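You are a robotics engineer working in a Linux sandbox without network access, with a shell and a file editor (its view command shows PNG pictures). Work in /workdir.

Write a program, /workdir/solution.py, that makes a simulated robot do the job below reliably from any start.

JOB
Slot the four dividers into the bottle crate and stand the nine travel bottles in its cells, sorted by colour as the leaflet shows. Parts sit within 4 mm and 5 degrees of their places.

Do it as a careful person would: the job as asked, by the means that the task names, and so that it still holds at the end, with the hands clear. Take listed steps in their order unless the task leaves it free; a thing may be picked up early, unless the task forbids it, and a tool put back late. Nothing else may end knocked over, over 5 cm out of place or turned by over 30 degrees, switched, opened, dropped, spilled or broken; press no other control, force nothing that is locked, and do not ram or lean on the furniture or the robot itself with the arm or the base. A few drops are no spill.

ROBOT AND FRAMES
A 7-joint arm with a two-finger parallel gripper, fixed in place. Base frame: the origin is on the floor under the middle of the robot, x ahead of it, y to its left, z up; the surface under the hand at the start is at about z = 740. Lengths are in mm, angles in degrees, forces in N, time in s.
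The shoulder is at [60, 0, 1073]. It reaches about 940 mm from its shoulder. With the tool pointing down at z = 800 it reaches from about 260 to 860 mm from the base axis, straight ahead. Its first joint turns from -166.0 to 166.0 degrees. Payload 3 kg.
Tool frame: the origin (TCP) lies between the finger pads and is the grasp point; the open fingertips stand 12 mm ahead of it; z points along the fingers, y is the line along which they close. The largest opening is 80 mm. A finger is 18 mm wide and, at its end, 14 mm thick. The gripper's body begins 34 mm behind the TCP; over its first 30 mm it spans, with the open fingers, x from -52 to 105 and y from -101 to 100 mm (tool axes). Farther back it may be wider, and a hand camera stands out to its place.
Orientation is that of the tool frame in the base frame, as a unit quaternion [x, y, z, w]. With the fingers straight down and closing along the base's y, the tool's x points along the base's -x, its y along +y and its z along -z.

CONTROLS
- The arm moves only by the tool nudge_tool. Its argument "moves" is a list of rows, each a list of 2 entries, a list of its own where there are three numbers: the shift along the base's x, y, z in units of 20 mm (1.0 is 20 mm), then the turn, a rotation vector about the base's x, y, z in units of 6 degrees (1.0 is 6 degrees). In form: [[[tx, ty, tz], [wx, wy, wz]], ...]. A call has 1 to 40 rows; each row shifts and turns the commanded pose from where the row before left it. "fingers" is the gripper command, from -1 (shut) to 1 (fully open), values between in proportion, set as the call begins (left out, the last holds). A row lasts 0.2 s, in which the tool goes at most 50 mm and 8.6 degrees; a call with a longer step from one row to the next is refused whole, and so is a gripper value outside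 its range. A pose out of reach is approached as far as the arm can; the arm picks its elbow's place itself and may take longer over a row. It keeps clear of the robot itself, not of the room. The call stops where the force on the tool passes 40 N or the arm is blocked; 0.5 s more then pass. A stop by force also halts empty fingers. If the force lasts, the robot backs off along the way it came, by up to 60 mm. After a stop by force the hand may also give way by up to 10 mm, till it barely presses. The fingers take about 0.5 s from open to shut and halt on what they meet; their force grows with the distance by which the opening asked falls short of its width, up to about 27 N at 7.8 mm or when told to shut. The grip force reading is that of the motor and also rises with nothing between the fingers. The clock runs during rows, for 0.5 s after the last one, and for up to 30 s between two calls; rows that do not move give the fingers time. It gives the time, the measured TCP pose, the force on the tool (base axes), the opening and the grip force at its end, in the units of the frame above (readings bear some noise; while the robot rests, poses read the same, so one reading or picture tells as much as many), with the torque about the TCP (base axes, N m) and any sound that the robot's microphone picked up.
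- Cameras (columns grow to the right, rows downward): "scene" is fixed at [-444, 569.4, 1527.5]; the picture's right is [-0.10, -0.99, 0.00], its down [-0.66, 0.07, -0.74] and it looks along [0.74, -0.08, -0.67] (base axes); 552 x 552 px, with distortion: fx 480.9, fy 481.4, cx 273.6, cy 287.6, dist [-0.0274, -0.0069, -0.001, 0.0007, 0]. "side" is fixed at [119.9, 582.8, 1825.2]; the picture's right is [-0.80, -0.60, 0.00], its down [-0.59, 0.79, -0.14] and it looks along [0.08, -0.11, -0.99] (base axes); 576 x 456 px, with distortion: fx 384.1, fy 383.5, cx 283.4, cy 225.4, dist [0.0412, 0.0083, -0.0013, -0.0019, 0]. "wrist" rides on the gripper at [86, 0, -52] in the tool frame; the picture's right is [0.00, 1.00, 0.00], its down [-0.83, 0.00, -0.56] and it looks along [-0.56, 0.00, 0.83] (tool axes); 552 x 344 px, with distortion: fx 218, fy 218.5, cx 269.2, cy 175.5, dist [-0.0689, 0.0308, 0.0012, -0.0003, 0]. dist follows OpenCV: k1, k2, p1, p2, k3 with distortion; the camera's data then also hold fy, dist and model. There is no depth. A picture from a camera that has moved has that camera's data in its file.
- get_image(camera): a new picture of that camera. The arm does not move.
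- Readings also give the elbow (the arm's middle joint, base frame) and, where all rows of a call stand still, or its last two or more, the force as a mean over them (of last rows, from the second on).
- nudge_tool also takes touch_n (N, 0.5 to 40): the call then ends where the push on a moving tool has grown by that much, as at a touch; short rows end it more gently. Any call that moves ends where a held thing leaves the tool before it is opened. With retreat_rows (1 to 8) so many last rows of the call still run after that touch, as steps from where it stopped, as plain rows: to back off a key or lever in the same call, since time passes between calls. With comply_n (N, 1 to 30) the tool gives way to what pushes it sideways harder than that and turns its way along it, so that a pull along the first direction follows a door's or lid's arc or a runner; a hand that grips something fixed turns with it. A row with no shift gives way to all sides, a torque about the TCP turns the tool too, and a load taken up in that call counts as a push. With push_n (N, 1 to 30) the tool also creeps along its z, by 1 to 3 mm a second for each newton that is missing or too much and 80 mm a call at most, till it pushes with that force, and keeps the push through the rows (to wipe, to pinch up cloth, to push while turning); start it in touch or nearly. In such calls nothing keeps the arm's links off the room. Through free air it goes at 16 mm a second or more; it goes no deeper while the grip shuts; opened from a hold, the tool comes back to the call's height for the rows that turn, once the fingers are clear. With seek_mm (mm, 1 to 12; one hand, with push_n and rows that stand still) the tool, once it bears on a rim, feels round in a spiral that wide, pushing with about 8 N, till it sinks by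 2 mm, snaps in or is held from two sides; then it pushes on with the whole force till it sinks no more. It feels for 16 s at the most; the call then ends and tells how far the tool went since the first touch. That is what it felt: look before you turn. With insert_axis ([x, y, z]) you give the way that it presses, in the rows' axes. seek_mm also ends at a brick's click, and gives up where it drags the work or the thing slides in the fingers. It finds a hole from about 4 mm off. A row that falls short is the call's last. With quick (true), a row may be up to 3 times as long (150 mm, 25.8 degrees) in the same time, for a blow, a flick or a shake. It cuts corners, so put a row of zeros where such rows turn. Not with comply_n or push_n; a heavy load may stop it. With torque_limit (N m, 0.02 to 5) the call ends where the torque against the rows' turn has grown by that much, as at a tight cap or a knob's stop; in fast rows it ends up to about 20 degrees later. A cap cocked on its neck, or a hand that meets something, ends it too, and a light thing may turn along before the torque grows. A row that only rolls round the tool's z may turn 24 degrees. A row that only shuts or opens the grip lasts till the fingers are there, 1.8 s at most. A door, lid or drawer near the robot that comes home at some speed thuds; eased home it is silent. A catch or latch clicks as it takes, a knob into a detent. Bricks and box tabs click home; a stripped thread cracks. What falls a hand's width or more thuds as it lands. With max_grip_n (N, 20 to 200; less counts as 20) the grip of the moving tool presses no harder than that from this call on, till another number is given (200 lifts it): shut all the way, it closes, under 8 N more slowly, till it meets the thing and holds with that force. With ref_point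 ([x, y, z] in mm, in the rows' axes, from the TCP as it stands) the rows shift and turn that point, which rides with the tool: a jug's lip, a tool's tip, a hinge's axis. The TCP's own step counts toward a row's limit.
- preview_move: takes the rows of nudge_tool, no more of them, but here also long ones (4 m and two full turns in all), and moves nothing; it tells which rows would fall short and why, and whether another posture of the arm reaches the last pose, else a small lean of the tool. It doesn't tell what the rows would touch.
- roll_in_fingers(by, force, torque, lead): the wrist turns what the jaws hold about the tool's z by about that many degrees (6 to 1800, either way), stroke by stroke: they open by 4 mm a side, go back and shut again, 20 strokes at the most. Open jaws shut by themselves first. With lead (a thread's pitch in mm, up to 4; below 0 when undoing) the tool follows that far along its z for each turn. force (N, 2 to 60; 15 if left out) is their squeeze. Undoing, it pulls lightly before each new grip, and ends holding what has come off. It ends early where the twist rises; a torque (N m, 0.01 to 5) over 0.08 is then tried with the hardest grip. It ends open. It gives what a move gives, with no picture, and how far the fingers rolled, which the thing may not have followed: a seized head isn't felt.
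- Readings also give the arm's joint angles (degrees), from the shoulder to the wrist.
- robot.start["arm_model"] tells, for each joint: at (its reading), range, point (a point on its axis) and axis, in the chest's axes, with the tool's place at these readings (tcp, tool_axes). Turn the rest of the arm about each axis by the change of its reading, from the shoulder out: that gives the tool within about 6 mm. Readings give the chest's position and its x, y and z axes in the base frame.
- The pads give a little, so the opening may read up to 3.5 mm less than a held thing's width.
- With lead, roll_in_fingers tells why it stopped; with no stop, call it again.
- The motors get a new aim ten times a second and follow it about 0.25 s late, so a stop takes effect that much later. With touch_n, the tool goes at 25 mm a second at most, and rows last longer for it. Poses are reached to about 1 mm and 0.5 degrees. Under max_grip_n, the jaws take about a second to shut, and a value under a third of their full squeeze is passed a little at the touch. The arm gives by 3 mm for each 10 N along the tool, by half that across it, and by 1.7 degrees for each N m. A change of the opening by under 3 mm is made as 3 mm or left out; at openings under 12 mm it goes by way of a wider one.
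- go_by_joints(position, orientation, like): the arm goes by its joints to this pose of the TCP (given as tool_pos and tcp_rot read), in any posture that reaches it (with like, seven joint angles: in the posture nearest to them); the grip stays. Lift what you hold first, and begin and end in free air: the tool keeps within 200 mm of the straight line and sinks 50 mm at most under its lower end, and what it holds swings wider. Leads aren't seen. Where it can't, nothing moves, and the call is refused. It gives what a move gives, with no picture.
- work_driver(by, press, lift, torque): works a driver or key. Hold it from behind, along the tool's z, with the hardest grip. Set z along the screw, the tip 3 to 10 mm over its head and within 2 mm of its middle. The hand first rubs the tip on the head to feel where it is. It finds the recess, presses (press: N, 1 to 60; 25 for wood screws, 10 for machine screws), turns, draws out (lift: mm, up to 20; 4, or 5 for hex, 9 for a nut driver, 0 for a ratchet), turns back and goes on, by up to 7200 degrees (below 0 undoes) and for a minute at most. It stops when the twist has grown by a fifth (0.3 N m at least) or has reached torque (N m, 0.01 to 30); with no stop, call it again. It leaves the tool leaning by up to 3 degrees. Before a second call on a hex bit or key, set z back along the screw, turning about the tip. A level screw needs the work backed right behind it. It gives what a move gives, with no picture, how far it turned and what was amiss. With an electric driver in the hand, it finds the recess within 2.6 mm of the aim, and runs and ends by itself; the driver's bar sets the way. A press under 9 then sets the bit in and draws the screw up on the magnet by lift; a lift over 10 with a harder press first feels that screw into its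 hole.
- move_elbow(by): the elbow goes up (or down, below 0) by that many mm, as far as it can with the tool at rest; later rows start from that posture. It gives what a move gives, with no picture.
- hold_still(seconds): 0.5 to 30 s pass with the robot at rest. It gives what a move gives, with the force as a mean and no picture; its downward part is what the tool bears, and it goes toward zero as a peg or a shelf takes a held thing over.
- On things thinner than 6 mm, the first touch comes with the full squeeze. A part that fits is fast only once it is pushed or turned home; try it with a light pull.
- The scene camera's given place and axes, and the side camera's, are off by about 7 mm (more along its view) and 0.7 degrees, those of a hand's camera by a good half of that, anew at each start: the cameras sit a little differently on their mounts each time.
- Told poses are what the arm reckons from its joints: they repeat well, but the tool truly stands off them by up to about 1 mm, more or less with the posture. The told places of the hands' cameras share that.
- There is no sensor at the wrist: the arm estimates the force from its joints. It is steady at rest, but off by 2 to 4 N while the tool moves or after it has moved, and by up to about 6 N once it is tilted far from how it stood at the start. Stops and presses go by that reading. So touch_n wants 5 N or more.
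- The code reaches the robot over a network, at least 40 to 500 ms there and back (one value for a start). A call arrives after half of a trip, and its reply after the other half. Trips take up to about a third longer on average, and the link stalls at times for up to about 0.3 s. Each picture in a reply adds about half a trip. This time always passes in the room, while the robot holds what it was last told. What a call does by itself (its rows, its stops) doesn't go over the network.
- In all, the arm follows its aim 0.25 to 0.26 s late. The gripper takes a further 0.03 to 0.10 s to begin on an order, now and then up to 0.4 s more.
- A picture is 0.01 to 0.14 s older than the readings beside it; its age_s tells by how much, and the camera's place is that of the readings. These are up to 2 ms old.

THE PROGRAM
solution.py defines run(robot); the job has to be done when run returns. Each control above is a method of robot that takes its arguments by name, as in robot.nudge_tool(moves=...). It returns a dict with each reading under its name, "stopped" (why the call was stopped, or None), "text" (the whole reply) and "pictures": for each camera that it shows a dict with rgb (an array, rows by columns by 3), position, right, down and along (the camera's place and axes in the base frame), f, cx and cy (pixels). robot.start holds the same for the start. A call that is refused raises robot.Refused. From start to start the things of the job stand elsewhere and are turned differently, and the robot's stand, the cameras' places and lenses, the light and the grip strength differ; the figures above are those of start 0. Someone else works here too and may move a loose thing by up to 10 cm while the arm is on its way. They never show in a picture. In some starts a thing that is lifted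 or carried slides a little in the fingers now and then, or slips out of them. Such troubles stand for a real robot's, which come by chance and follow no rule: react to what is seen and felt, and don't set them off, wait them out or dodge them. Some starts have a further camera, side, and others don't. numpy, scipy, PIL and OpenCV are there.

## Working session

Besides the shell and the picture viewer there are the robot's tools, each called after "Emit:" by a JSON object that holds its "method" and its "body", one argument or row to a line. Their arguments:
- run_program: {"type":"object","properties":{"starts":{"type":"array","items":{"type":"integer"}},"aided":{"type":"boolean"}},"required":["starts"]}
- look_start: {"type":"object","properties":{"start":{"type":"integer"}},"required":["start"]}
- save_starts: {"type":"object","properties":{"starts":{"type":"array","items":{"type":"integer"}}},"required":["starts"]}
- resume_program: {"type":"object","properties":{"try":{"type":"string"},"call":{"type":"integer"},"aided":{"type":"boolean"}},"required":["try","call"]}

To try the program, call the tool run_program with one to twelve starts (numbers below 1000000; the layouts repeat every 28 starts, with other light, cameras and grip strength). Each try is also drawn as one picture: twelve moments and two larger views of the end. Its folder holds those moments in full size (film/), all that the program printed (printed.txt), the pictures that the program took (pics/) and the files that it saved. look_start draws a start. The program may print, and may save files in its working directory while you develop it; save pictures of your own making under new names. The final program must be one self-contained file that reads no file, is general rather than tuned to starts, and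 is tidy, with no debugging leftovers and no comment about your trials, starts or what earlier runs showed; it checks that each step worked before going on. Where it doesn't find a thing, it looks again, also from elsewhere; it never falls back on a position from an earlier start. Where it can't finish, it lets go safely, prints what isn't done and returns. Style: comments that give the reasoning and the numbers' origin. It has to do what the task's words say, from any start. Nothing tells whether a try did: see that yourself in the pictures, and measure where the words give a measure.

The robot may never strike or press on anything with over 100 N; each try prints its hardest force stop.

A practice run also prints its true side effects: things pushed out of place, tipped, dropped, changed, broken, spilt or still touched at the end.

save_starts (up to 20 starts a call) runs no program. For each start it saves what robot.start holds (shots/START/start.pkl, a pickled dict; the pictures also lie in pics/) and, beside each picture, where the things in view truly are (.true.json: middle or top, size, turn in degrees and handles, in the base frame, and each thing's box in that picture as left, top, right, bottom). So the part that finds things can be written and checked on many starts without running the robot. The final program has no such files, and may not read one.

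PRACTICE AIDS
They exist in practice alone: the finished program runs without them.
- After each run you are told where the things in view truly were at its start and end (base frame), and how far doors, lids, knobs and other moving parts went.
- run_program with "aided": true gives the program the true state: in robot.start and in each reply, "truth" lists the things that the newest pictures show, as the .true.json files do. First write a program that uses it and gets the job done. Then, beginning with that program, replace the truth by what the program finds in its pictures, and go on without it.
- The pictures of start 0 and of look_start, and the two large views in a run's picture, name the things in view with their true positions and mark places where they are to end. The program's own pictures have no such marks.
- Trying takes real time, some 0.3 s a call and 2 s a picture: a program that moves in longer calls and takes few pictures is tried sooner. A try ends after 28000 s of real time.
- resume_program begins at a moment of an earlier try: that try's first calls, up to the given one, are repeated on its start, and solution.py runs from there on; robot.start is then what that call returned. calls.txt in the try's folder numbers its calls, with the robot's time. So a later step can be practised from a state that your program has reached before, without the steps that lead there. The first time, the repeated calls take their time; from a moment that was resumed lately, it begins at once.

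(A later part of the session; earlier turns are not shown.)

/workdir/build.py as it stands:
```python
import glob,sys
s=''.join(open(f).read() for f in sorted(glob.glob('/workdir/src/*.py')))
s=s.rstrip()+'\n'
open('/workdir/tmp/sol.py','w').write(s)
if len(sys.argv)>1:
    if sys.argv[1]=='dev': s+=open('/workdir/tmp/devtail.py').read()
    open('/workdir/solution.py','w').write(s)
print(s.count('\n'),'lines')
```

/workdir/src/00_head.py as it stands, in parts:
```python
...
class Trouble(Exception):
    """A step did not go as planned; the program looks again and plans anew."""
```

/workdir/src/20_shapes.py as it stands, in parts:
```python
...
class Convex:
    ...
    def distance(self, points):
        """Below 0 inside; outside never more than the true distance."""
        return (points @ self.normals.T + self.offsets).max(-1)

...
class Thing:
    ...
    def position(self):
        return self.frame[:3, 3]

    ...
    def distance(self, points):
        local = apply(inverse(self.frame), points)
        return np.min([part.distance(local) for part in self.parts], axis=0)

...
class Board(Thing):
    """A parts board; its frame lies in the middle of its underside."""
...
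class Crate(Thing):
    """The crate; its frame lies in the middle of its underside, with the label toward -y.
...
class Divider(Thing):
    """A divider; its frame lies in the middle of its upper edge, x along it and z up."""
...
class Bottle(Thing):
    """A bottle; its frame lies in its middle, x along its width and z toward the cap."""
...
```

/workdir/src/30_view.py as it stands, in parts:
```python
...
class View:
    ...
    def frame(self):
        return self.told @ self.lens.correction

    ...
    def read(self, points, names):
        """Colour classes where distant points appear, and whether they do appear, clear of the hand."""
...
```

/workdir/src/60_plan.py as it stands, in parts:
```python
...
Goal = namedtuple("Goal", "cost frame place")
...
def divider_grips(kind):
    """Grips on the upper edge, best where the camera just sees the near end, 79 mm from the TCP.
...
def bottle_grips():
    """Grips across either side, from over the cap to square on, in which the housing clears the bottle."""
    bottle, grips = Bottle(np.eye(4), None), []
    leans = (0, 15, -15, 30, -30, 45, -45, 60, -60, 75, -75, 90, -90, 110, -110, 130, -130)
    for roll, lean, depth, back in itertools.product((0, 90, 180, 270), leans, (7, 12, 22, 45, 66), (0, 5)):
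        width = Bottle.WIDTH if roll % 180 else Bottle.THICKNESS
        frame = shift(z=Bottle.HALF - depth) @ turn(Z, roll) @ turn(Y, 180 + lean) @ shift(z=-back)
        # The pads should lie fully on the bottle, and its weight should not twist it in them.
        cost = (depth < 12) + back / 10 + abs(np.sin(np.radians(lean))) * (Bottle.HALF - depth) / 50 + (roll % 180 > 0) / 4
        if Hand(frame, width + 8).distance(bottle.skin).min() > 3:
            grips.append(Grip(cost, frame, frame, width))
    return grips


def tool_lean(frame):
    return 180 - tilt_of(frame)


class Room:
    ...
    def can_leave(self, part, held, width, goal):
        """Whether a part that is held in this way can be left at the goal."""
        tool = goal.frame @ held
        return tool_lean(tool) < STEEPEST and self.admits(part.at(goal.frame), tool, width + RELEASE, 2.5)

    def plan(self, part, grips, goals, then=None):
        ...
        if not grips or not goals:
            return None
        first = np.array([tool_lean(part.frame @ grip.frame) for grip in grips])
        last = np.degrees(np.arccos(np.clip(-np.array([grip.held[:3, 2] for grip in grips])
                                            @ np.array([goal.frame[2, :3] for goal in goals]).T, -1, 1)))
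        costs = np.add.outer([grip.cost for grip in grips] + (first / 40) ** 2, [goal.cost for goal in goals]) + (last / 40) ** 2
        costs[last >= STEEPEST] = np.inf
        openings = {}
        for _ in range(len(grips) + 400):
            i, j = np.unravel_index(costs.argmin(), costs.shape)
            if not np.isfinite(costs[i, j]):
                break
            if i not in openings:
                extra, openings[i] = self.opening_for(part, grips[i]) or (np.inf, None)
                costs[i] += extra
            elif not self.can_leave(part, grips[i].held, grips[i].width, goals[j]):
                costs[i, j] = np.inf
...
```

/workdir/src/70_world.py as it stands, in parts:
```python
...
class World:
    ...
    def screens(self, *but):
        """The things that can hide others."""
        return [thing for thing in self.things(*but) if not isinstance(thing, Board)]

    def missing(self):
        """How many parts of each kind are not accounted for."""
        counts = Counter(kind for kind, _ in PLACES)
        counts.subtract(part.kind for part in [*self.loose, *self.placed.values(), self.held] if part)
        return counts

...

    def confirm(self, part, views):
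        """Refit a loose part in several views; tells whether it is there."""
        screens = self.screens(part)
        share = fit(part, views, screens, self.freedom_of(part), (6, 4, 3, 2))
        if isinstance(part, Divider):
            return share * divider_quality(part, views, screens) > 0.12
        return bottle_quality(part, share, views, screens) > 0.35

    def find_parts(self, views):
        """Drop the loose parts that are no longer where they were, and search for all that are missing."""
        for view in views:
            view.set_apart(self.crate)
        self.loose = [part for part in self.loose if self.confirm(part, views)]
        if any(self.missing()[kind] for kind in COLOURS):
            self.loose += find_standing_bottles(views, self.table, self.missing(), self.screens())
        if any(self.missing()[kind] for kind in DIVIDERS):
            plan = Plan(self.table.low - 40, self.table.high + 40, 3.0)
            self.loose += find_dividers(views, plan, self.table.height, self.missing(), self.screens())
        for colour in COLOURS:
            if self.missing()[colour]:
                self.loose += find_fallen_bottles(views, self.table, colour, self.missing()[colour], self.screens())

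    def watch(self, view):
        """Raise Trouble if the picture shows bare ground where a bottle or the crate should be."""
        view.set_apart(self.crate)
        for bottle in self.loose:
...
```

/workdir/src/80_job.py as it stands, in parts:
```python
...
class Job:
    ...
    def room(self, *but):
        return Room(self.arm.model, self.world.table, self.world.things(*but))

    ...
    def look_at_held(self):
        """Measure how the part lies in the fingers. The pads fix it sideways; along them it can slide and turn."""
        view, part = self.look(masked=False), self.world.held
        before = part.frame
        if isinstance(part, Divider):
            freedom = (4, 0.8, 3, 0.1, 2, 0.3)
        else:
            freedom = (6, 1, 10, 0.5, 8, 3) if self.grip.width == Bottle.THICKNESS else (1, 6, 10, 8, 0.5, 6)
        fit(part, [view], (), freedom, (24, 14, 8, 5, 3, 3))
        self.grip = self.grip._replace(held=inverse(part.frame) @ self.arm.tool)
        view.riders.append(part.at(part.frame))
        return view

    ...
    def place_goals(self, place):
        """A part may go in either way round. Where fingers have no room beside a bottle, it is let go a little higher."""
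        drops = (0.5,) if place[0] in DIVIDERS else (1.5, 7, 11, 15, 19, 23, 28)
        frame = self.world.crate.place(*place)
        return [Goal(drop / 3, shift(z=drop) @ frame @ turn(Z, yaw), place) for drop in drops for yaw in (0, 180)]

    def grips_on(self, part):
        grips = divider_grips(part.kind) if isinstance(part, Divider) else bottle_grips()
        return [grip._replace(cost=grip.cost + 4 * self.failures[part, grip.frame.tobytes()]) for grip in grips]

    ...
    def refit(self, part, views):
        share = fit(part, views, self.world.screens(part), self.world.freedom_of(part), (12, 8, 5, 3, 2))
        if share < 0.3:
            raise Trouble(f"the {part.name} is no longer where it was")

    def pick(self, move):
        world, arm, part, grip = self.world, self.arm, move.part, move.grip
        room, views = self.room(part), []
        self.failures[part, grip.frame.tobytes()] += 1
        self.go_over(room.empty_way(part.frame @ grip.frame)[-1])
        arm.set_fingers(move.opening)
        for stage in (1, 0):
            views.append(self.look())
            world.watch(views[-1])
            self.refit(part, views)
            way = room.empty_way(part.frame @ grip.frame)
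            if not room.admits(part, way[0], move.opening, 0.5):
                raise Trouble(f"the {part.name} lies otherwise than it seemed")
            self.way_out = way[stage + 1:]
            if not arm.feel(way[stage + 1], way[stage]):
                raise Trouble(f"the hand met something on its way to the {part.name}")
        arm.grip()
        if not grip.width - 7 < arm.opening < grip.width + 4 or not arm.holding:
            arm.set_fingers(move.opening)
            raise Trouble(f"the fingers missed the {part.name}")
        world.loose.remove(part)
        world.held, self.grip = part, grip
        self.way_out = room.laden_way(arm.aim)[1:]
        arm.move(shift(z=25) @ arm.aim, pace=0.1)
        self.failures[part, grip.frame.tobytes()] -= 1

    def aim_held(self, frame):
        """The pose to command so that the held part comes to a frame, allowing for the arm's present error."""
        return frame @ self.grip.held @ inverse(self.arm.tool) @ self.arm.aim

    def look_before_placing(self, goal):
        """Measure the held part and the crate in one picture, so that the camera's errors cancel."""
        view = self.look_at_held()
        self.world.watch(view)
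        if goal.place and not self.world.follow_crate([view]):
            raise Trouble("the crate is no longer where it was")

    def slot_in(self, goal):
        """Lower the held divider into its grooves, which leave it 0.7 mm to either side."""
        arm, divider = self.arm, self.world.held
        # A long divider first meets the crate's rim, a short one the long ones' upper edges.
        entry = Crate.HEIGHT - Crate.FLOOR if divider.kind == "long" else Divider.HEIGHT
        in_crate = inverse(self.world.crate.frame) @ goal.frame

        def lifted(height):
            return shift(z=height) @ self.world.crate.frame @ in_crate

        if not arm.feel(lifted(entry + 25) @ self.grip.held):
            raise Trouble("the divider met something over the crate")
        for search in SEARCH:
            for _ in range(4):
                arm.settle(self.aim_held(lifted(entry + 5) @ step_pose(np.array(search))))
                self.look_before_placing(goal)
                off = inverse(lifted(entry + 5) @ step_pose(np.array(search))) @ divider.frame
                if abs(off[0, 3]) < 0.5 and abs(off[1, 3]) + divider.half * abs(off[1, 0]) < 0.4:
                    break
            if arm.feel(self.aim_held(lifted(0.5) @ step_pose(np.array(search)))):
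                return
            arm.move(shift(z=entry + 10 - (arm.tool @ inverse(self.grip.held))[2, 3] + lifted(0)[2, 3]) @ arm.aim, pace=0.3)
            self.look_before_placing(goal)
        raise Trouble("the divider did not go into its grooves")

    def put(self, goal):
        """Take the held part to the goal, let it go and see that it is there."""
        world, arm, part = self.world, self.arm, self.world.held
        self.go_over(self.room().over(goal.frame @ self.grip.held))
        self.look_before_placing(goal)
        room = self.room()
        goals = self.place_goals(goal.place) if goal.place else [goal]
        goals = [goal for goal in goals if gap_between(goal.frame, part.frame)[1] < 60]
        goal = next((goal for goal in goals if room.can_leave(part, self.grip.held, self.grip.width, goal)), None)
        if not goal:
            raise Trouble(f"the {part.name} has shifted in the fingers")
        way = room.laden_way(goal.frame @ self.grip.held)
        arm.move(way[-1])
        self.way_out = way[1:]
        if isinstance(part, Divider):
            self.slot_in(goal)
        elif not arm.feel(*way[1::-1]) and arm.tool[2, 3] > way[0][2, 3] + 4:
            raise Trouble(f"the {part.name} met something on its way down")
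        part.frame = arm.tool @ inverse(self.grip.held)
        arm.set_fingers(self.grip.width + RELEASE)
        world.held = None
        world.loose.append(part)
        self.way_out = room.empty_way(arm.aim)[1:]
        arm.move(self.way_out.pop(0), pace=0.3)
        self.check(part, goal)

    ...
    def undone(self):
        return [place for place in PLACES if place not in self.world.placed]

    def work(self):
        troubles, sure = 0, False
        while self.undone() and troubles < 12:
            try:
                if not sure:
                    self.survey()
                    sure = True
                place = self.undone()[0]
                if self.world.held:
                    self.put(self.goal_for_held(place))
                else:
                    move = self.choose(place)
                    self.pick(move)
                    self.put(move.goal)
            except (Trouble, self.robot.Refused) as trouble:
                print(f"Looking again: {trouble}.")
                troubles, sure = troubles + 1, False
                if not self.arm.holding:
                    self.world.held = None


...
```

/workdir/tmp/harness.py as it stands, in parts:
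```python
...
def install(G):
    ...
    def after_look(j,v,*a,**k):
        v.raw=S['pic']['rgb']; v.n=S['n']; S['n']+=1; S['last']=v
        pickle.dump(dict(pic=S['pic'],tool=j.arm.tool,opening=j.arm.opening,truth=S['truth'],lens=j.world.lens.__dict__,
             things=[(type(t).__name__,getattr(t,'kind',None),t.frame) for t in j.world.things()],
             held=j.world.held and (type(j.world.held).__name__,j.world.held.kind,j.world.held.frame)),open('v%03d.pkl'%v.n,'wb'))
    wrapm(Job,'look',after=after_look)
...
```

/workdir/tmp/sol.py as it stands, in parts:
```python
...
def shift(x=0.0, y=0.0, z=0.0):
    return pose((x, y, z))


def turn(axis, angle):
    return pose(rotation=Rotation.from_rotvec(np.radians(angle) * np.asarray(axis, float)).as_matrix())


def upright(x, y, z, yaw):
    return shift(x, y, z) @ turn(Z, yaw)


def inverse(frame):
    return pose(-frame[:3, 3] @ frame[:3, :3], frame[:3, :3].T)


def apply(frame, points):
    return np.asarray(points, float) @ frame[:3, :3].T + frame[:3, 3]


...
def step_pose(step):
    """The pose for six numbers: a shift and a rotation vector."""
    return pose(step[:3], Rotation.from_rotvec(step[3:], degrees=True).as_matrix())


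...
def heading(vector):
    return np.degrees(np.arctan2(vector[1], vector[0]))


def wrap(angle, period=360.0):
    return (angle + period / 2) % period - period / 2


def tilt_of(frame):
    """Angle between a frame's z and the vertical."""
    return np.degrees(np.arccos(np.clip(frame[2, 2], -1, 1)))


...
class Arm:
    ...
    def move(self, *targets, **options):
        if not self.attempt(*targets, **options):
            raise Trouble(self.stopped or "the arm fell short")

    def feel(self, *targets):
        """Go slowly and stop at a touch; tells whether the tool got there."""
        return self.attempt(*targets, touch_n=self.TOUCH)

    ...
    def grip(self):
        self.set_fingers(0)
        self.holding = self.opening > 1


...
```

View /workdir/tmp/a.png

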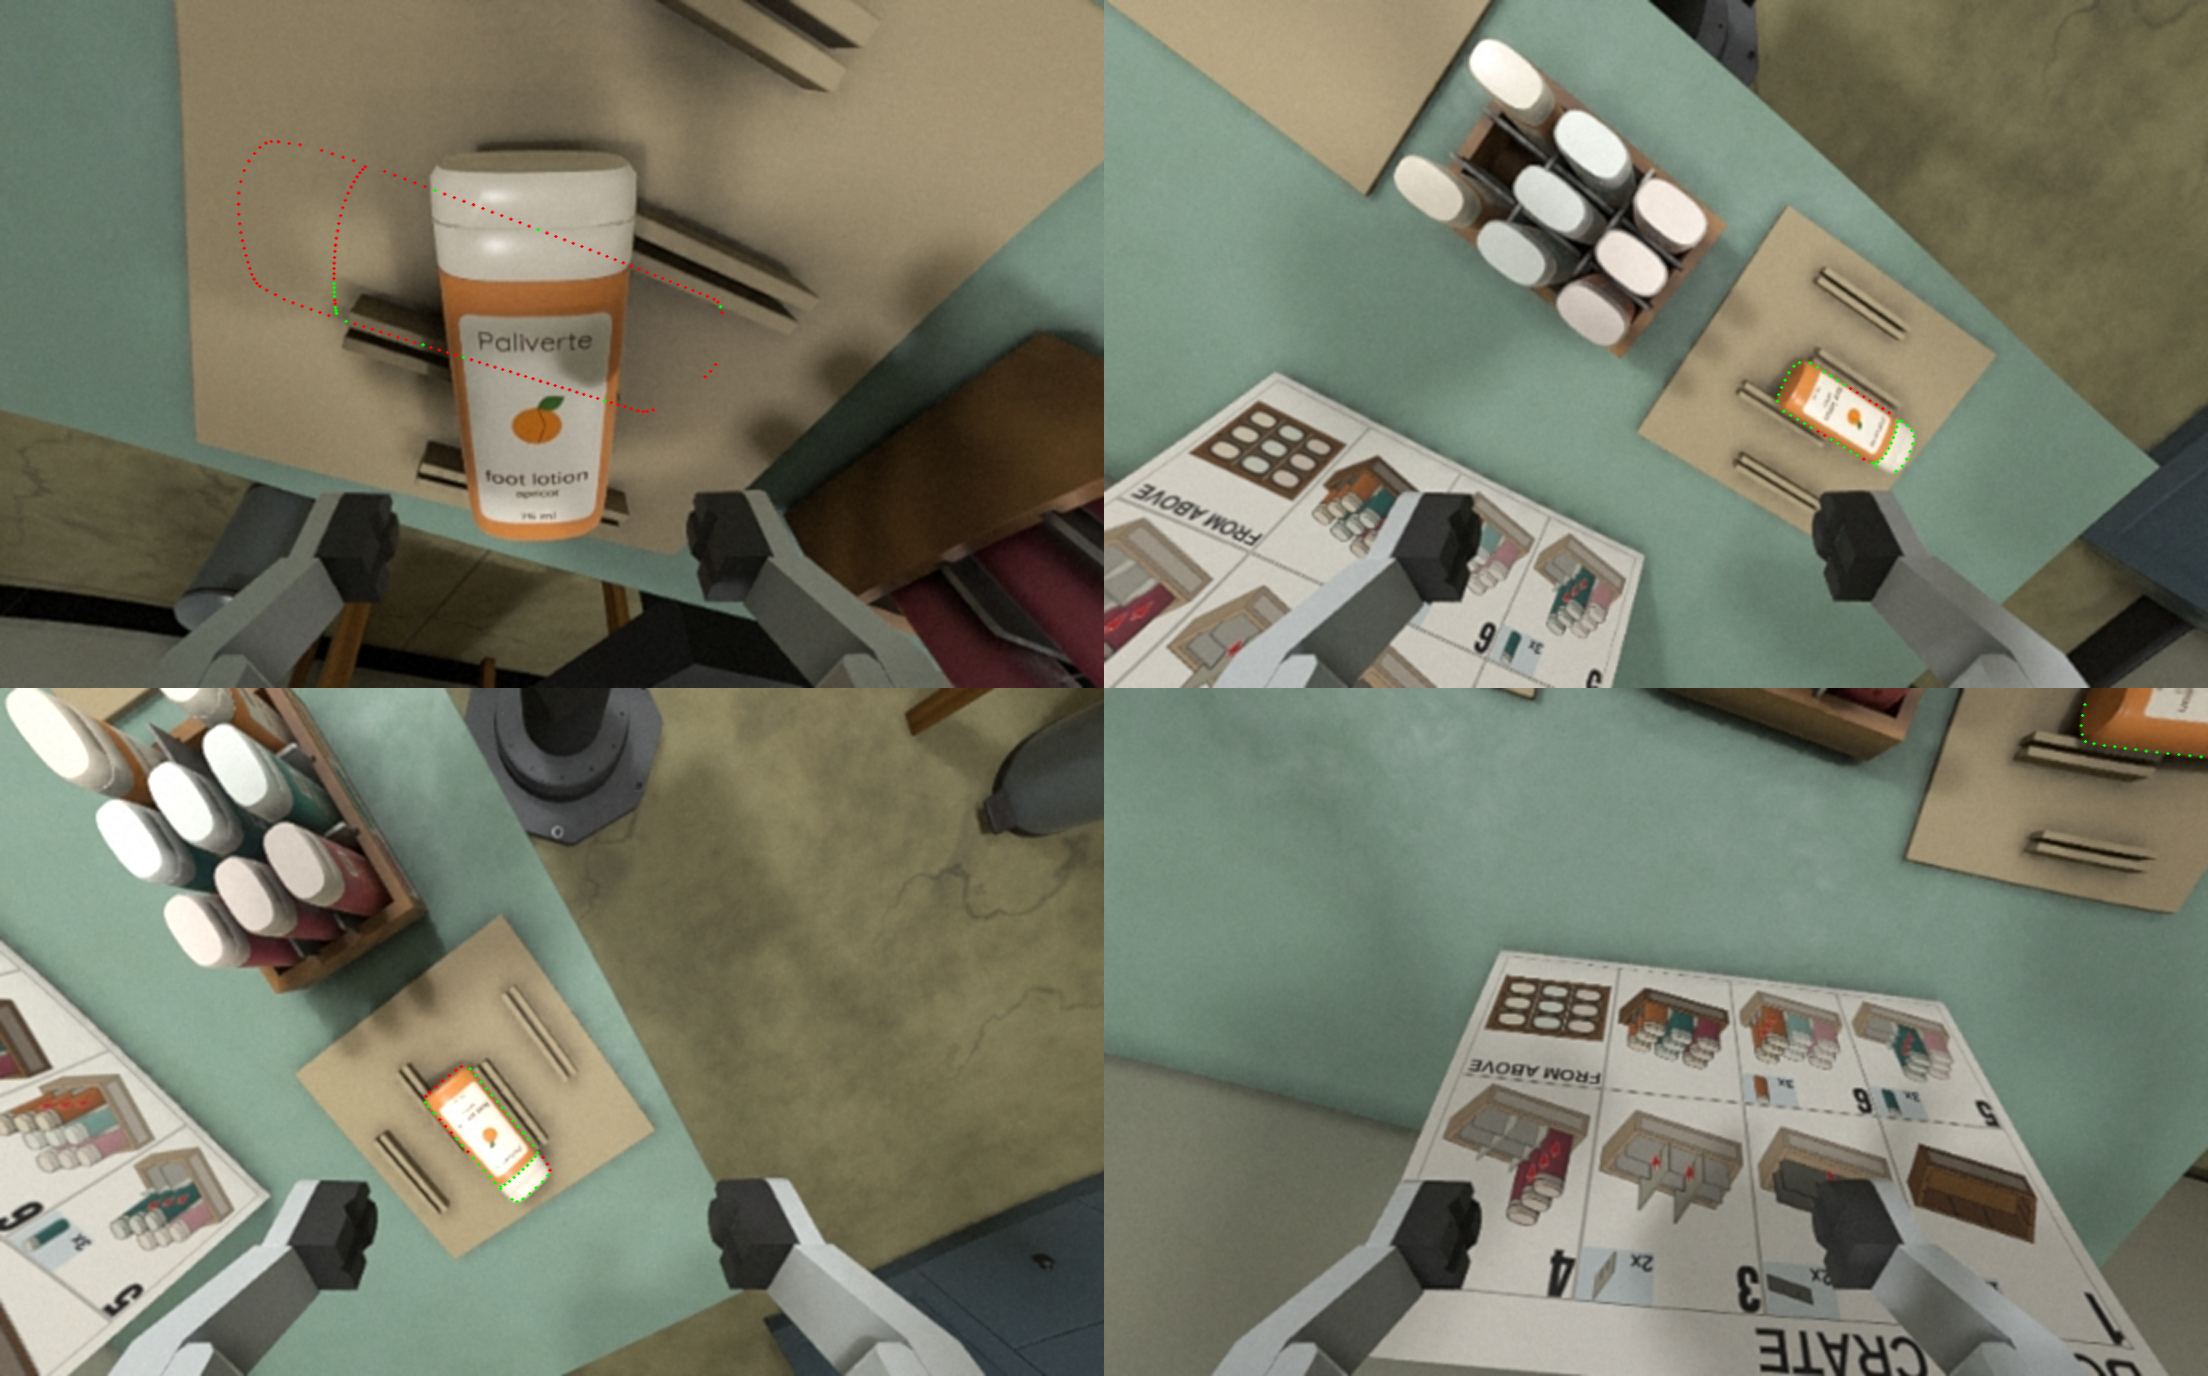

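```bash
cd /workdir && python3 - <<'EOF'
import re
def sub(f,a,b,n=1):
    s=open(f).read(); assert s.count(a)>=1,(f,a); open(f,'w').write(s.replace(a,b) if n==0 else s.replace(a,b,n))
P='src/60_plan.py'; J='src/80_job.py'; W='src/70_world.py'
sub(P,"for _ in range(len(grips) + 400):","for _ in range(len(grips) + 3000):")
sub(P,"cost = (depth < 12) + back / 10 +","cost = 1.5 * (depth < 12) + back / 10 +")
sub(P,'''def tool_lean(frame):''','''def grips_for(part):
    """All grips on a part. A bottle that lies askew on something turns square in the closing fingers."""
    if isinstance(part, Divider):
        return divider_grips(part.kind)
    askew = wrap(heading(part.frame[2, :2]), 90)
    if part.stands or abs(askew) < 5:
        return bottle_grips()
    twist = turn(Z, np.clip(askew, -25, 25))
    return bottle_grips() + [grip._replace(cost=grip.cost + 1, frame=twist @ grip.frame) for grip in bottle_grips()]


def tool_lean(frame):''')
sub(J,'''        grips = divider_grips(part.kind) if isinstance(part, Divider) else bottle_grips()
        return [grip._replace(cost=grip.cost + 4 * self.failures[part, grip.frame.tobytes()]) for grip in grips]''',
'''        return [grip._replace(cost=grip.cost + 4 * self.failures[part, grip.frame.tobytes()]) for grip in grips_for(part)]''')
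sub(J,"Goal(drop / 3, shift","Goal(drop / 10, shift")
sub(J,"(1.5, 7, 11, 15, 19, 23, 28)","(1.5, 7, 11, 15, 19, 23, 27, 30)")
sub(J,'''            if arm.feel(self.aim_held(lifted(0.5) @ step_pose(np.array(search)))):
                return
''','''            seat = self.aim_held(lifted(0.5) @ step_pose(np.array(search)))
            if arm.feel(seat) or arm.tool[2, 3] < seat[2, 3] + 3:
                return
''')
sub(J,'''        elif not arm.feel(*way[1::-1]) and arm.tool[2, 3] > way[0][2, 3] + 4:
            raise Trouble(f"the {part.name} met something on its way down")
''','''        else:
            self.set_down(goal)
''')
sub(J,'''    def put(self, goal):''','''    def set_down(self, goal):
        """Lower the held bottle, with a last look when it is just over the dividers."""
        arm, bottle = self.arm, self.world.held
        in_crate = inverse(self.world.crate.frame) @ goal.frame
        arm.move(shift(z=90) @ goal.frame @ self.grip.held, pace=0.4)
        self.look_before_placing(goal)
        seat = (self.world.crate.frame @ in_crate if goal.place else goal.frame) @ self.grip.held
        if not self.room().can_leave(bottle, self.grip.held, self.grip.width, goal):
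            raise Trouble(f"the {bottle.name} has shifted in the fingers")
        if not arm.feel(shift(z=80) @ seat, seat):
            self.look_at_held()
            if bottle.position[2] > goal.frame[2, 3] + 5:
                raise Trouble(f"the {bottle.name} met something on its way down")

    def put(self, goal):''')
sub(J,'''            world.loose.remove(part)
            world.placed[goal.place] = part
''','''            world.loose.remove(part)
            world.placed[goal.place] = part
        world.rest(part)
''')
sub(J,'''            raise Trouble(f"the {part.name} is no longer where it was")

    def pick''','''            raise Trouble(f"the {part.name} is no longer where it was")
        self.world.rest(part)

    def pick''')
sub(J,"        before = part.frame\n","")
sub(W,'''    def confirm(self, part, views):''','''    def rest(self, part):
        """Set a part that stands quite upright on what it stands on, which is known better than a fit can tell."""
        inside = Crate.OUTSIDE.distance(apply(inverse(self.crate.frame), part.position) * [1, 1, 0]) < 1
        on_board = any(board.distance(np.r_[part.position[:2], board.position[2] + 1]) < 0 for board in self.boards)
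        floor = self.table.height + (Crate.FLOOR if inside else Board.HEIGHT * on_board)
        height = floor + (Divider.HEIGHT if isinstance(part, Divider) else Bottle.HALF)
        if tilt_of(part.frame) < 4 and abs(part.position[2] - height) < 5:
            part.frame = upright(*part.position[:2], height, heading(part.frame[:3, 0]))

    def confirm(self, part, views):''')
sub(W,'''self.missing()[colour], self.screens())

    def watch''','''self.missing()[colour], self.screens())
        for part in self.loose:
            self.rest(part)

    def watch''')
sub(J,"while self.undone() and troubles < 12:","while self.undone() and troubles < 6:")
sub('tmp/harness.py',"held=j.world.held and","table=j.world.table and (j.world.table.outline.corners,j.world.table.height),held=j.world.held and")
EOF
python3 build.py dev; nproc
```

```text
1781 lines
2
```

Emit:
{"method": "run_program", "body": {
  "starts": [12,0,1,2],
  "aided": true
}}

```text
start 12: the program ran to its end; ended at 1618 s after 966 calls; force stops 0; side effects: none; picture: runs/010_start12/film.png
truly, at the start (base frame, mm): long divider middle [506.0, 527.0, 783.0], turned -84.0 degrees; short divider middle [381.0, 513.0, 783.0], turned -84.0 degrees; long divider middle [449.0, 481.0, 783.0], turned -84.0 degrees; short divider middle [323.0, 467.0, 783.0], turned -84.0 degrees; pink travel bottle middle [362.0, -84.0, 814.0], turned -89.0 degrees; pink travel bottle middle [296.0, 42.0, 814.0], turned 140.0 degrees; pink travel bottle middle [581.0, -146.0, 806.0], turned 112.0 degrees; teal travel bottle middle [522.0, 47.0, 814.0], turned 161.0 degrees; teal travel bottle middle [454.0, -136.0, 814.0], turned -124.0 degrees; teal travel bottle middle [309.0, -76.0,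 814.0], turned -92.0 degrees; orange travel bottle middle [309.0, -164.0, 814.0], turned -92.0 degrees; orange travel bottle middle [515.0, -33.0, 814.0], turned 119.0 degrees; orange travel bottle middle [389.0, 40.0, 814.0], turned -75.0 degrees; bottle crate middle [425.0, 220.0, 767.0], turned -90.0 degrees; parts board middle [401.0, -77.0, 744.0], turned -90.0 degrees; leaflet middle [789.0, 287.0, 873.0], turned -80.0 degrees
truly, at the end (base frame, mm): long divider middle [405.0, 220.0, 784.0], turned -90.0 degrees; short divider middle [425.0, 190.0, 784.0], turned -180.0 degrees; long divider middle [445.0, 220.0, 784.0], turned -90.0 degrees; short divider middle [425.0, 250.0, 784.0], turned -180.0 degrees; pink travel bottle middle [384.0, 281.0, 815.0], turned 90.0 degrees; pink travel bottle middle [424.0, 281.0, 815.0], turned -90.0 degrees; pink travel bottle middle [466.0, 281.0, 815.0], turned 90.0 degrees; teal travel bottle middle [465.0, 220.0, 815.0], turned 90.0 degrees; teal travel bottle middle [384.0, 221.0, 815.0], turned -90.0 degrees; teal travel bottle middle [424.0, 219.0, 815.0], turned 91.0 degrees; orange travel bottle middle [424.0, 158.0, 815.0], turned -89.0 degrees; orange travel bottle middle [384.0, 159.0, 815.0], turned 90.0 degrees; orange travel bottle middle [464.0, 159.0, 815.0], turned -91.0 degrees
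Looking again: the orange bottle does not sit in its place.
Looking again: no way was found to fetch a part for the orange place.
Looking again: no way was found to fetch a part for the orange place.
Looking again: no way was found to fetch a part for the orange place.
Looking again: no way was found to fetch a part for the orange place.
Looking again: no way was found to fetch a part for the orange place.
Not done: orange

start 0: the program ran to its end; ended at 915 s after 550 calls; force stops 0; side effects: none; picture: runs/010_start0/film.png
truly, at the start (base frame, mm): long divider middle [94.0, 830.0, 783.0], turned -34.0 degrees; short divider middle [23.0, 725.0, 783.0], turned -34.0 degrees; long divider middle [92.0, 756.0, 783.0], turned -34.0 degrees; short divider middle [21.0, 652.0, 783.0], turned -34.0 degrees; pink travel bottle middle [455.0, 341.0, 814.0], turned 92.0 degrees; pink travel bottle middle [337.0, 333.0, 814.0], turned -9.0 degrees; pink travel bottle middle [577.0, 342.0, 814.0], turned 92.0 degrees; teal travel bottle middle [434.0, 449.0, 814.0], turned -46.0 degrees; teal travel bottle middle [503.0, 263.0, 814.0], turned -51.0 degrees; teal travel bottle middle [394.0, 294.0, 814.0], turned 75.0 degrees; orange travel bottle middle [469.0, 209.0, 814.0], turned 155.0 degrees; orange travel bottle middle [595.0, 465.0, 765.0], turned 50.0 degrees; orange travel bottle middle [406.0, 388.0, 814.0], turned 22.0 degrees; parts board middle [438.0, 322.0, 744.0], turned -42.0 degrees
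truly, at the end (base frame, mm): long divider middle [236.0, 478.0, 784.0], turned -45.0 degrees; short divider middle [230.0, 514.0, 784.0], turned -135.0 degrees; long divider middle [265.0, 506.0, 784.0], turned -45.0 degrees; short divider middle [273.0, 471.0, 784.0], turned -135.0 degrees; pink travel bottle middle [179.0, 507.0, 815.0], turned 135.0 degrees; pink travel bottle middle [207.0, 534.0, 815.0], turned 136.0 degrees; pink travel bottle middle [237.0, 563.0, 815.0], turned 135.0 degrees; teal travel bottle middle [222.0, 463.0, 815.0], turned -45.0 degrees; teal travel bottle middle [250.0, 491.0, 815.0], turned 138.0 degrees; teal travel bottle middle [279.0, 520.0, 815.0], turned 135.0 degrees; orange travel bottle middle [320.0, 479.0, 815.0], turned -43.0 degrees; orange travel bottle middle [295.0, 448.0, 815.0], turned 135.0 degrees; orange travel bottle middle [266.0, 419.0, 815.0], turned 135.0 degrees; bottle crate middle [251.0, 491.0, 767.0], turned -45.0 degrees; parts board middle [438.0, 322.0, 744.0], turned -42.0 degrees; leaflet middle [412.0, 803.0, 873.0], turned -42.0 degrees
Looking again: the orange bottle met something on its way down.
Looking again: the orange bottle met something on its way down.
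Looking again: the orange bottle met something on its way down.

start 1: the program ran to its end; ended at 885 s after 465 calls; force stops 0; side effects: none; picture: runs/010_start1/film.png
truly, at the start (base frame, mm): long divider middle [232.0, 697.0, 783.0], turned -36.0 degrees; short divider middle [158.0, 594.0, 783.0], turned -36.0 degrees; long divider middle [228.0, 623.0, 783.0], turned -36.0 degrees; short divider middle [154.0, 520.0, 783.0], turned -36.0 degrees; pink travel bottle middle [592.0, 231.0, 814.0], turned 25.0 degrees; pink travel bottle middle [438.0, 221.0, 814.0], turned 47.0 degrees; pink travel bottle middle [829.0, 242.0, 755.0], turned -51.0 degrees; teal travel bottle middle [559.0, 368.0, 814.0], turned -85.0 degrees; teal travel bottle middle [659.0, 146.0, 814.0], turned 54.0 degrees; teal travel bottle middle [490.0, 108.0, 814.0], turned -13.0 degrees; orange travel bottle middle [549.0, 52.0, 814.0], turned -149.0 degrees; orange travel bottle middle [776.0, 307.0, 755.0], turned 136.0 degrees; orange travel bottle middle [497.0, 304.0, 814.0], turned 79.0 degrees; parts board middle [193.0, 608.0, 751.0], turned -36.0 degrees; bottle crate middle [357.0, 385.0, 767.0], turned -45.0 degrees
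truly, at the end (base frame, mm): long divider middle [342.0, 371.0, 784.0], turned 135.0 degrees; short divider middle [378.0, 364.0, 784.0], turned -135.0 degrees; long divider middle [371.0, 400.0, 784.0], turned 135.0 degrees; short divider middle [335.0, 407.0, 784.0], turned -135.0 degrees; pink travel bottle middle [285.0, 401.0, 815.0], turned 135.0 degrees; pink travel bottle middle [342.0, 458.0, 815.0], turned -45.0 degrees; pink travel bottle middle [829.0, 242.0, 755.0], turned -51.0 degrees; teal travel bottle middle [559.0, 368.0, 814.0], turned -85.0 degrees; teal travel bottle middle [659.0, 146.0, 814.0], turned 54.0 degrees; teal travel bottle middle [490.0, 108.0, 814.0], turned -13.0 degrees; orange travel bottle middle [549.0, 52.0, 814.0], turned -149.0 degrees; orange travel bottle middle [776.0, 307.0, 755.0], turned 136.0 degrees; orange travel bottle middle [497.0, 304.0, 814.0], turned 79.0 degrees; parts board middle [561.0, 201.0, 744.0], turned -43.0 degrees; leaflet middle [660.0, 643.0, 873.0], turned -46.0 degrees
Looking again: the long divider does not sit in its place.
Looking again: the long divider does not sit in its place.
Looking again: the long divider does not sit in its place.
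Looking again: the pink bottle has shifted in the fingers.
Looking again: the orange bottle lies otherwise than it seemed.
Looking again: the orange bottle lies otherwise than it seemed.
Not done: pink, teal, teal, teal, orange, orange, orange

start 2: the program ran to its end; ended at 988 s after 658 calls; force stops 0; side effects: none; picture: runs/010_start2/film.png
truly, at the start (base frame, mm): long divider middle [670.0, -85.0, 783.0], turned -166.0 degrees; short divider middle [639.0, 38.0, 783.0], turned -166.0 degrees; long divider middle [616.0, -34.0, 783.0], turned -166.0 degrees; short divider middle [585.0, 88.0, 783.0], turned -166.0 degrees; pink travel bottle middle [158.0, -467.0, 814.0], turned -40.0 degrees; pink travel bottle middle [143.0, -305.0, 814.0], turned -26.0 degrees; pink travel bottle middle [215.0, -605.0, 806.0], turned 84.0 degrees; teal travel bottle middle [364.0, -414.0, 765.0], turned 35.0 degrees; teal travel bottle middle [100.0, -556.0, 814.0], turned -162.0 degrees; teal travel bottle middle [79.0, -357.0, 814.0], turned 126.0 degrees; orange travel bottle middle [50.0, -450.0, 814.0], turned -172.0 degrees; orange travel bottle middle [195.0, -530.0, 814.0], turned -154.0 degrees; orange travel bottle middle [197.0, -375.0, 814.0], turned -119.0 degrees; parts board middle [627.0, 2.0, 751.0], turned -166.0 degrees; bottle crate middle [350.0, -251.0, 767.0], turned -135.0 degrees
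truly, at the end (base frame, mm): long divider middle [336.0, -237.0, 784.0], turned 45.0 degrees; short divider middle [371.0, -229.0, 784.0], turned 135.0 degrees; long divider middle [365.0, -265.0, 784.0], turned 45.0 degrees; short divider middle [329.0, -272.0, 784.0], turned 135.0 degrees; pink travel bottle middle [421.0, -236.0, 815.0], turned 45.0 degrees; pink travel bottle middle [394.0, -208.0, 815.0], turned 46.0 degrees; pink travel bottle middle [364.0, -179.0, 815.0], turned -135.0 degrees; teal travel bottle middle [353.0, -250.0, 815.0], turned 45.0 degrees; teal travel bottle middle [379.0, -279.0, 815.0], turned 46.0 degrees; teal travel bottle middle [321.0, -223.0, 815.0], turned -135.0 degrees; orange travel bottle middle [337.0, -321.0, 815.0], turned 46.0 degrees; orange travel bottle middle [308.0, -294.0, 815.0], turned 45.0 degrees; orange travel bottle middle [282.0, -263.0, 815.0], turned 45.0 degrees; bottle crate middle [350.0, -251.0, 767.0], turned -135.0 degrees; parts board middle [143.0, -455.0, 744.0], turned -145.0 degrees; leaflet middle [660.0, -445.0, 873.0], turned -130.0 degrees
Looking again: the teal bottle has shifted in the fingers.
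Looking again: the crate is no longer where it was.
Looking again: the crate is no longer where it was.
Looking again: the crate is no longer where it was.
Looking again: the crate is no longer where it was.
```

```bash
cd /workdir && cat > tmp/tr.sh <<'EOF'
#!/bin/bash
# tr.sh RUN before : lines before each first PRINT
f=/workdir/runs/$1/trace.txt
grep -B${2:-5} -A${3:-0} PRINT $f | sed 's/the force on the tool changed by as much as was asked; the commanded pose now lies on the row.s line, as far along as the tool got/TOUCH/; s/  */ /g; s/nudge_tool //' | cut -c1-${4:-190}
EOF
chmod +x tmp/tr.sh; tmp/tr.sh 010_start12 7 | head -14; echo; tmp/tr.sh 010_start0 7 | head -40; for s in 12 0 1 2; do tail -1 runs/010_start$s/trace.txt; done
```

```text
 296 563 c344 fit v106 0.76 d [ 0.2 -0.9 -1.2 0.3 0.1 3.6] orange@[ 308.3 -164.6 812.5] tilt0.4 err[ 0.4 0.7 -1.5] yaw-0.7 ttilt0
 297 568 c346 grip 27.9 [-1.6 0. 2. ]
 301 575 c351 fit v107 0.60 d [-0.1 -0.9 -0.8 -0.9 0.3 1.4] orange@[ 425.1 157. 1003.6] tilt0.8 err[-1. -1. -1.5] yaw0.8 ttilt0
 301 575 c351 fit v107 0.95 d [-0. 0.5 0. 0. 0. -0.1] crate@[424.5 218.3 766.1] tilt0.0 err[ 1.7 -0.5 -0.9] yaw0.2 ttilt0
 302 577 c354 fit v108 0.70 d [-0.3 -0. 0.4 0.1 -0.3 -1.1] orange@[424.4 156.6 935.3] tilt0.3 err[-1.4 -0.4 -1.7] yaw-0.0 ttilt1
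 302 577 c354 fit v108 0.91 d [-0.1 -0.3 -0. 0. 0. 0. ] crate@[424.2 218.3 766.1] tilt0.0 err[ 1.7 -0.8 -0.9] yaw0.2 ttilt0
 306 588 c361 fit v110 0.76 d [ 6.2 0.9 -3.4 -0.3 -3.7 0.2] orange@[423.8 163.5 811.2] tilt3.7 err[ 5.2 0.1 -4.2] yaw-0.7 ttilt0
 306 588 c361 PRINT Looking again: the orange bottle does not sit in its place.
 306 588 c361 survey from v111
 443 761 c476 ! None [('out of reach, approached as far as the arm can', 'row 1 (row 1: the arm is stretched; short by 4.0 mm and 0.0 degrees)')] [743.6, -215.3, 1069.5] [-1.5, 0.3, 1.9] [0.
 444 764 c480 ! None [('out of reach, approached as far as the arm can', 'row 1 (row 1: the arm is stretched; short by 4.0 mm and 0.0 degrees)')] [613.2, -455.8, 1069.9] [-1.0, 0.1, 2.1] [0.
 513 764 c481 surveyed to v165 {'orange': 1} [-49. -27. -5. 17. 39. 61.] table 739.1 boards 2 True []
 513 764 c481 PRINT Looking again: no way was found to fetch a part for the orange place.
 513 764 c481 survey from v165

 294 552 c305 grip 27.9 [ 3. -0.7 1.8]
 299 562 c309 fit v97 0.54 d [-0.9 -0.3 -0.6 0.7 -0.2 -2.3] orange@[ 321.2 477.3 1004.4] tilt0.8 err[ 0.6 -0.4 -1.6] yaw-1.3 ttilt1
 299 562 c309 fit v97 0.90 d [-0.1 0.1 -0. 0. 0. -0. ] crate@[250.5 491.7 766.3] tilt0.0 err[-0.9 0.1 -0.7] yaw-0.3 ttilt0
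 301 565 c312 fit v98 0.73 d [ 3.5 0.5 -1.7 -0.3 -2. -0.7] orange@[324.3 474.2 904.7] tilt2.1 err[ 4.2 0.5 -3.4] yaw-2.2 ttilt0
 301 565 c312 fit v98 0.97 d [-0.1 0.3 -0. 0. 0. -0.1] crate@[250.6 492. 766.3] tilt0.0 err[-0.9 0.4 -0.7] yaw-0.5 ttilt0
 302 567 c313 ! stopped in row 2: TOUCH [] [322.1, 477.5, 937.5] [2.1, -0.1, 2.3] [-0.14, 0.22, 0.05] 27.9
 302 567 c314 fit v99 0.75 d [ 0.7 -0.5 -0.1 -0.4 -0.2 0.2] orange@[322.4 476.5 880.6] tilt0.3 err[ 5.6 0.7 -3.4] yaw-1.5 ttilt3
 302 567 c314 PRINT Looking again: the orange bottle met something on its way down.
--
 333 610 c354 surveyed to v115 {} [ 3. 25. 47. 69. 91.] table 739.3 boards 2 True [('orange', 91)]
 337 619 c358 fit v115 0.74 d [-0.8 -0.1 0.4 0. 0.5 -0.8] orange@[ 322.2 477.5 1002.8] tilt0.6 err[ 4.8 -0.2 -3.2] yaw-2.6 ttilt3
 337 619 c358 fit v115 0.93 d [-0.7 -0.5 -0. -0. 0. -0.3] crate@[250.6 491.6 766.3] tilt0.0 err[-0.7 0.2 -0.7] yaw-0.3 ttilt0
 339 622 c361 fit v116 0.75 d [ 0.4 -0.4 -1.2 -0.1 -0.3 0.7] orange@[322.3 476.1 905.7] tilt0.3 err[ 5.1 -0.4 -3.3] yaw-1.8 ttilt3
 339 622 c361 fit v116 1.00 d [-0.4 0.1 -0. 0. 0. -0.1] crate@[250.4 491.9 766.3] tilt0.0 err[-1. 0.2 -0.7] yaw-0.4 ttilt0
 340 624 c362 ! stopped in row 2: TOUCH [] [322.1, 478.0, 937.2] [1.1, -1.1, 1.7] [0.21, 0.21, -0.07] 27.9
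 340 624 c363 fit v117 0.74 d [-0.1 0.4 1.1 -0.2 0.3 0.6] orange@[322.2 477.7 880.5] tilt0.6 err[ 5.4 0.6 -3.5] yaw-1.8 ttilt4
 340 624 c363 PRINT Looking again: the orange bottle met something on its way down.
--
 369 669 c403 surveyed to v133 {} [ 3. 25. 47. 69. 91.] table 739.3 boards 2 True [('orange', 90)]
 373 677 c407 fit v133 0.73 d [-1.4 -0.8 -0.2 0.1 0.8 -0.3] orange@[ 321.1 477.5 1002.6] tilt0.9 err[ 4.7 -0.3 -3.3] yaw-2.4 ttilt3
 373 677 c407 fit v133 0.95 d [-0.5 -0.8 -0. -0. 0. -0.2] crate@[250.6 491.4 766.3] tilt0.0 err[-0.5 -0. -0.7] yaw-0.4 ttilt0
 374 680 c410 fit v134 0.77 d [ 0.8 0.6 0.3 -0.2 -0.2 0.1] orange@[322.9 476.1 906.7] tilt0.1 err[ 5.5 0. -3.3] yaw-2.3 ttilt2
 374 680 c410 fit v134 0.96 d [-0.4 0.3 0. 0. -0. -0.1] crate@[250.5 491.8 766.3] tilt0.0 err[-0.9 0.3 -0.7] yaw-0.4 ttilt0
 376 683 c411 ! stopped in row 2: TOUCH [] [321.3, 478.1, 937.5] [0.6, -0.4, 1.3] [-0.08, 0.04, -0.04] 27.9
 376 683 c412 fit v135 0.72 d [ 0.1 -0.3 -0.5 -0.2 0.5 0.1] orange@[321.7 477. 880.4] tilt0.4 err[ 5.5 -0.1 -3.6] yaw-2.1 ttilt3
 376 683 c412 PRINT Looking again: the orange bottle met something on its way down.
1326 1618 c966 END
 485  914 c550 END
 452  884 c465 END
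 539  988 c658 END
```

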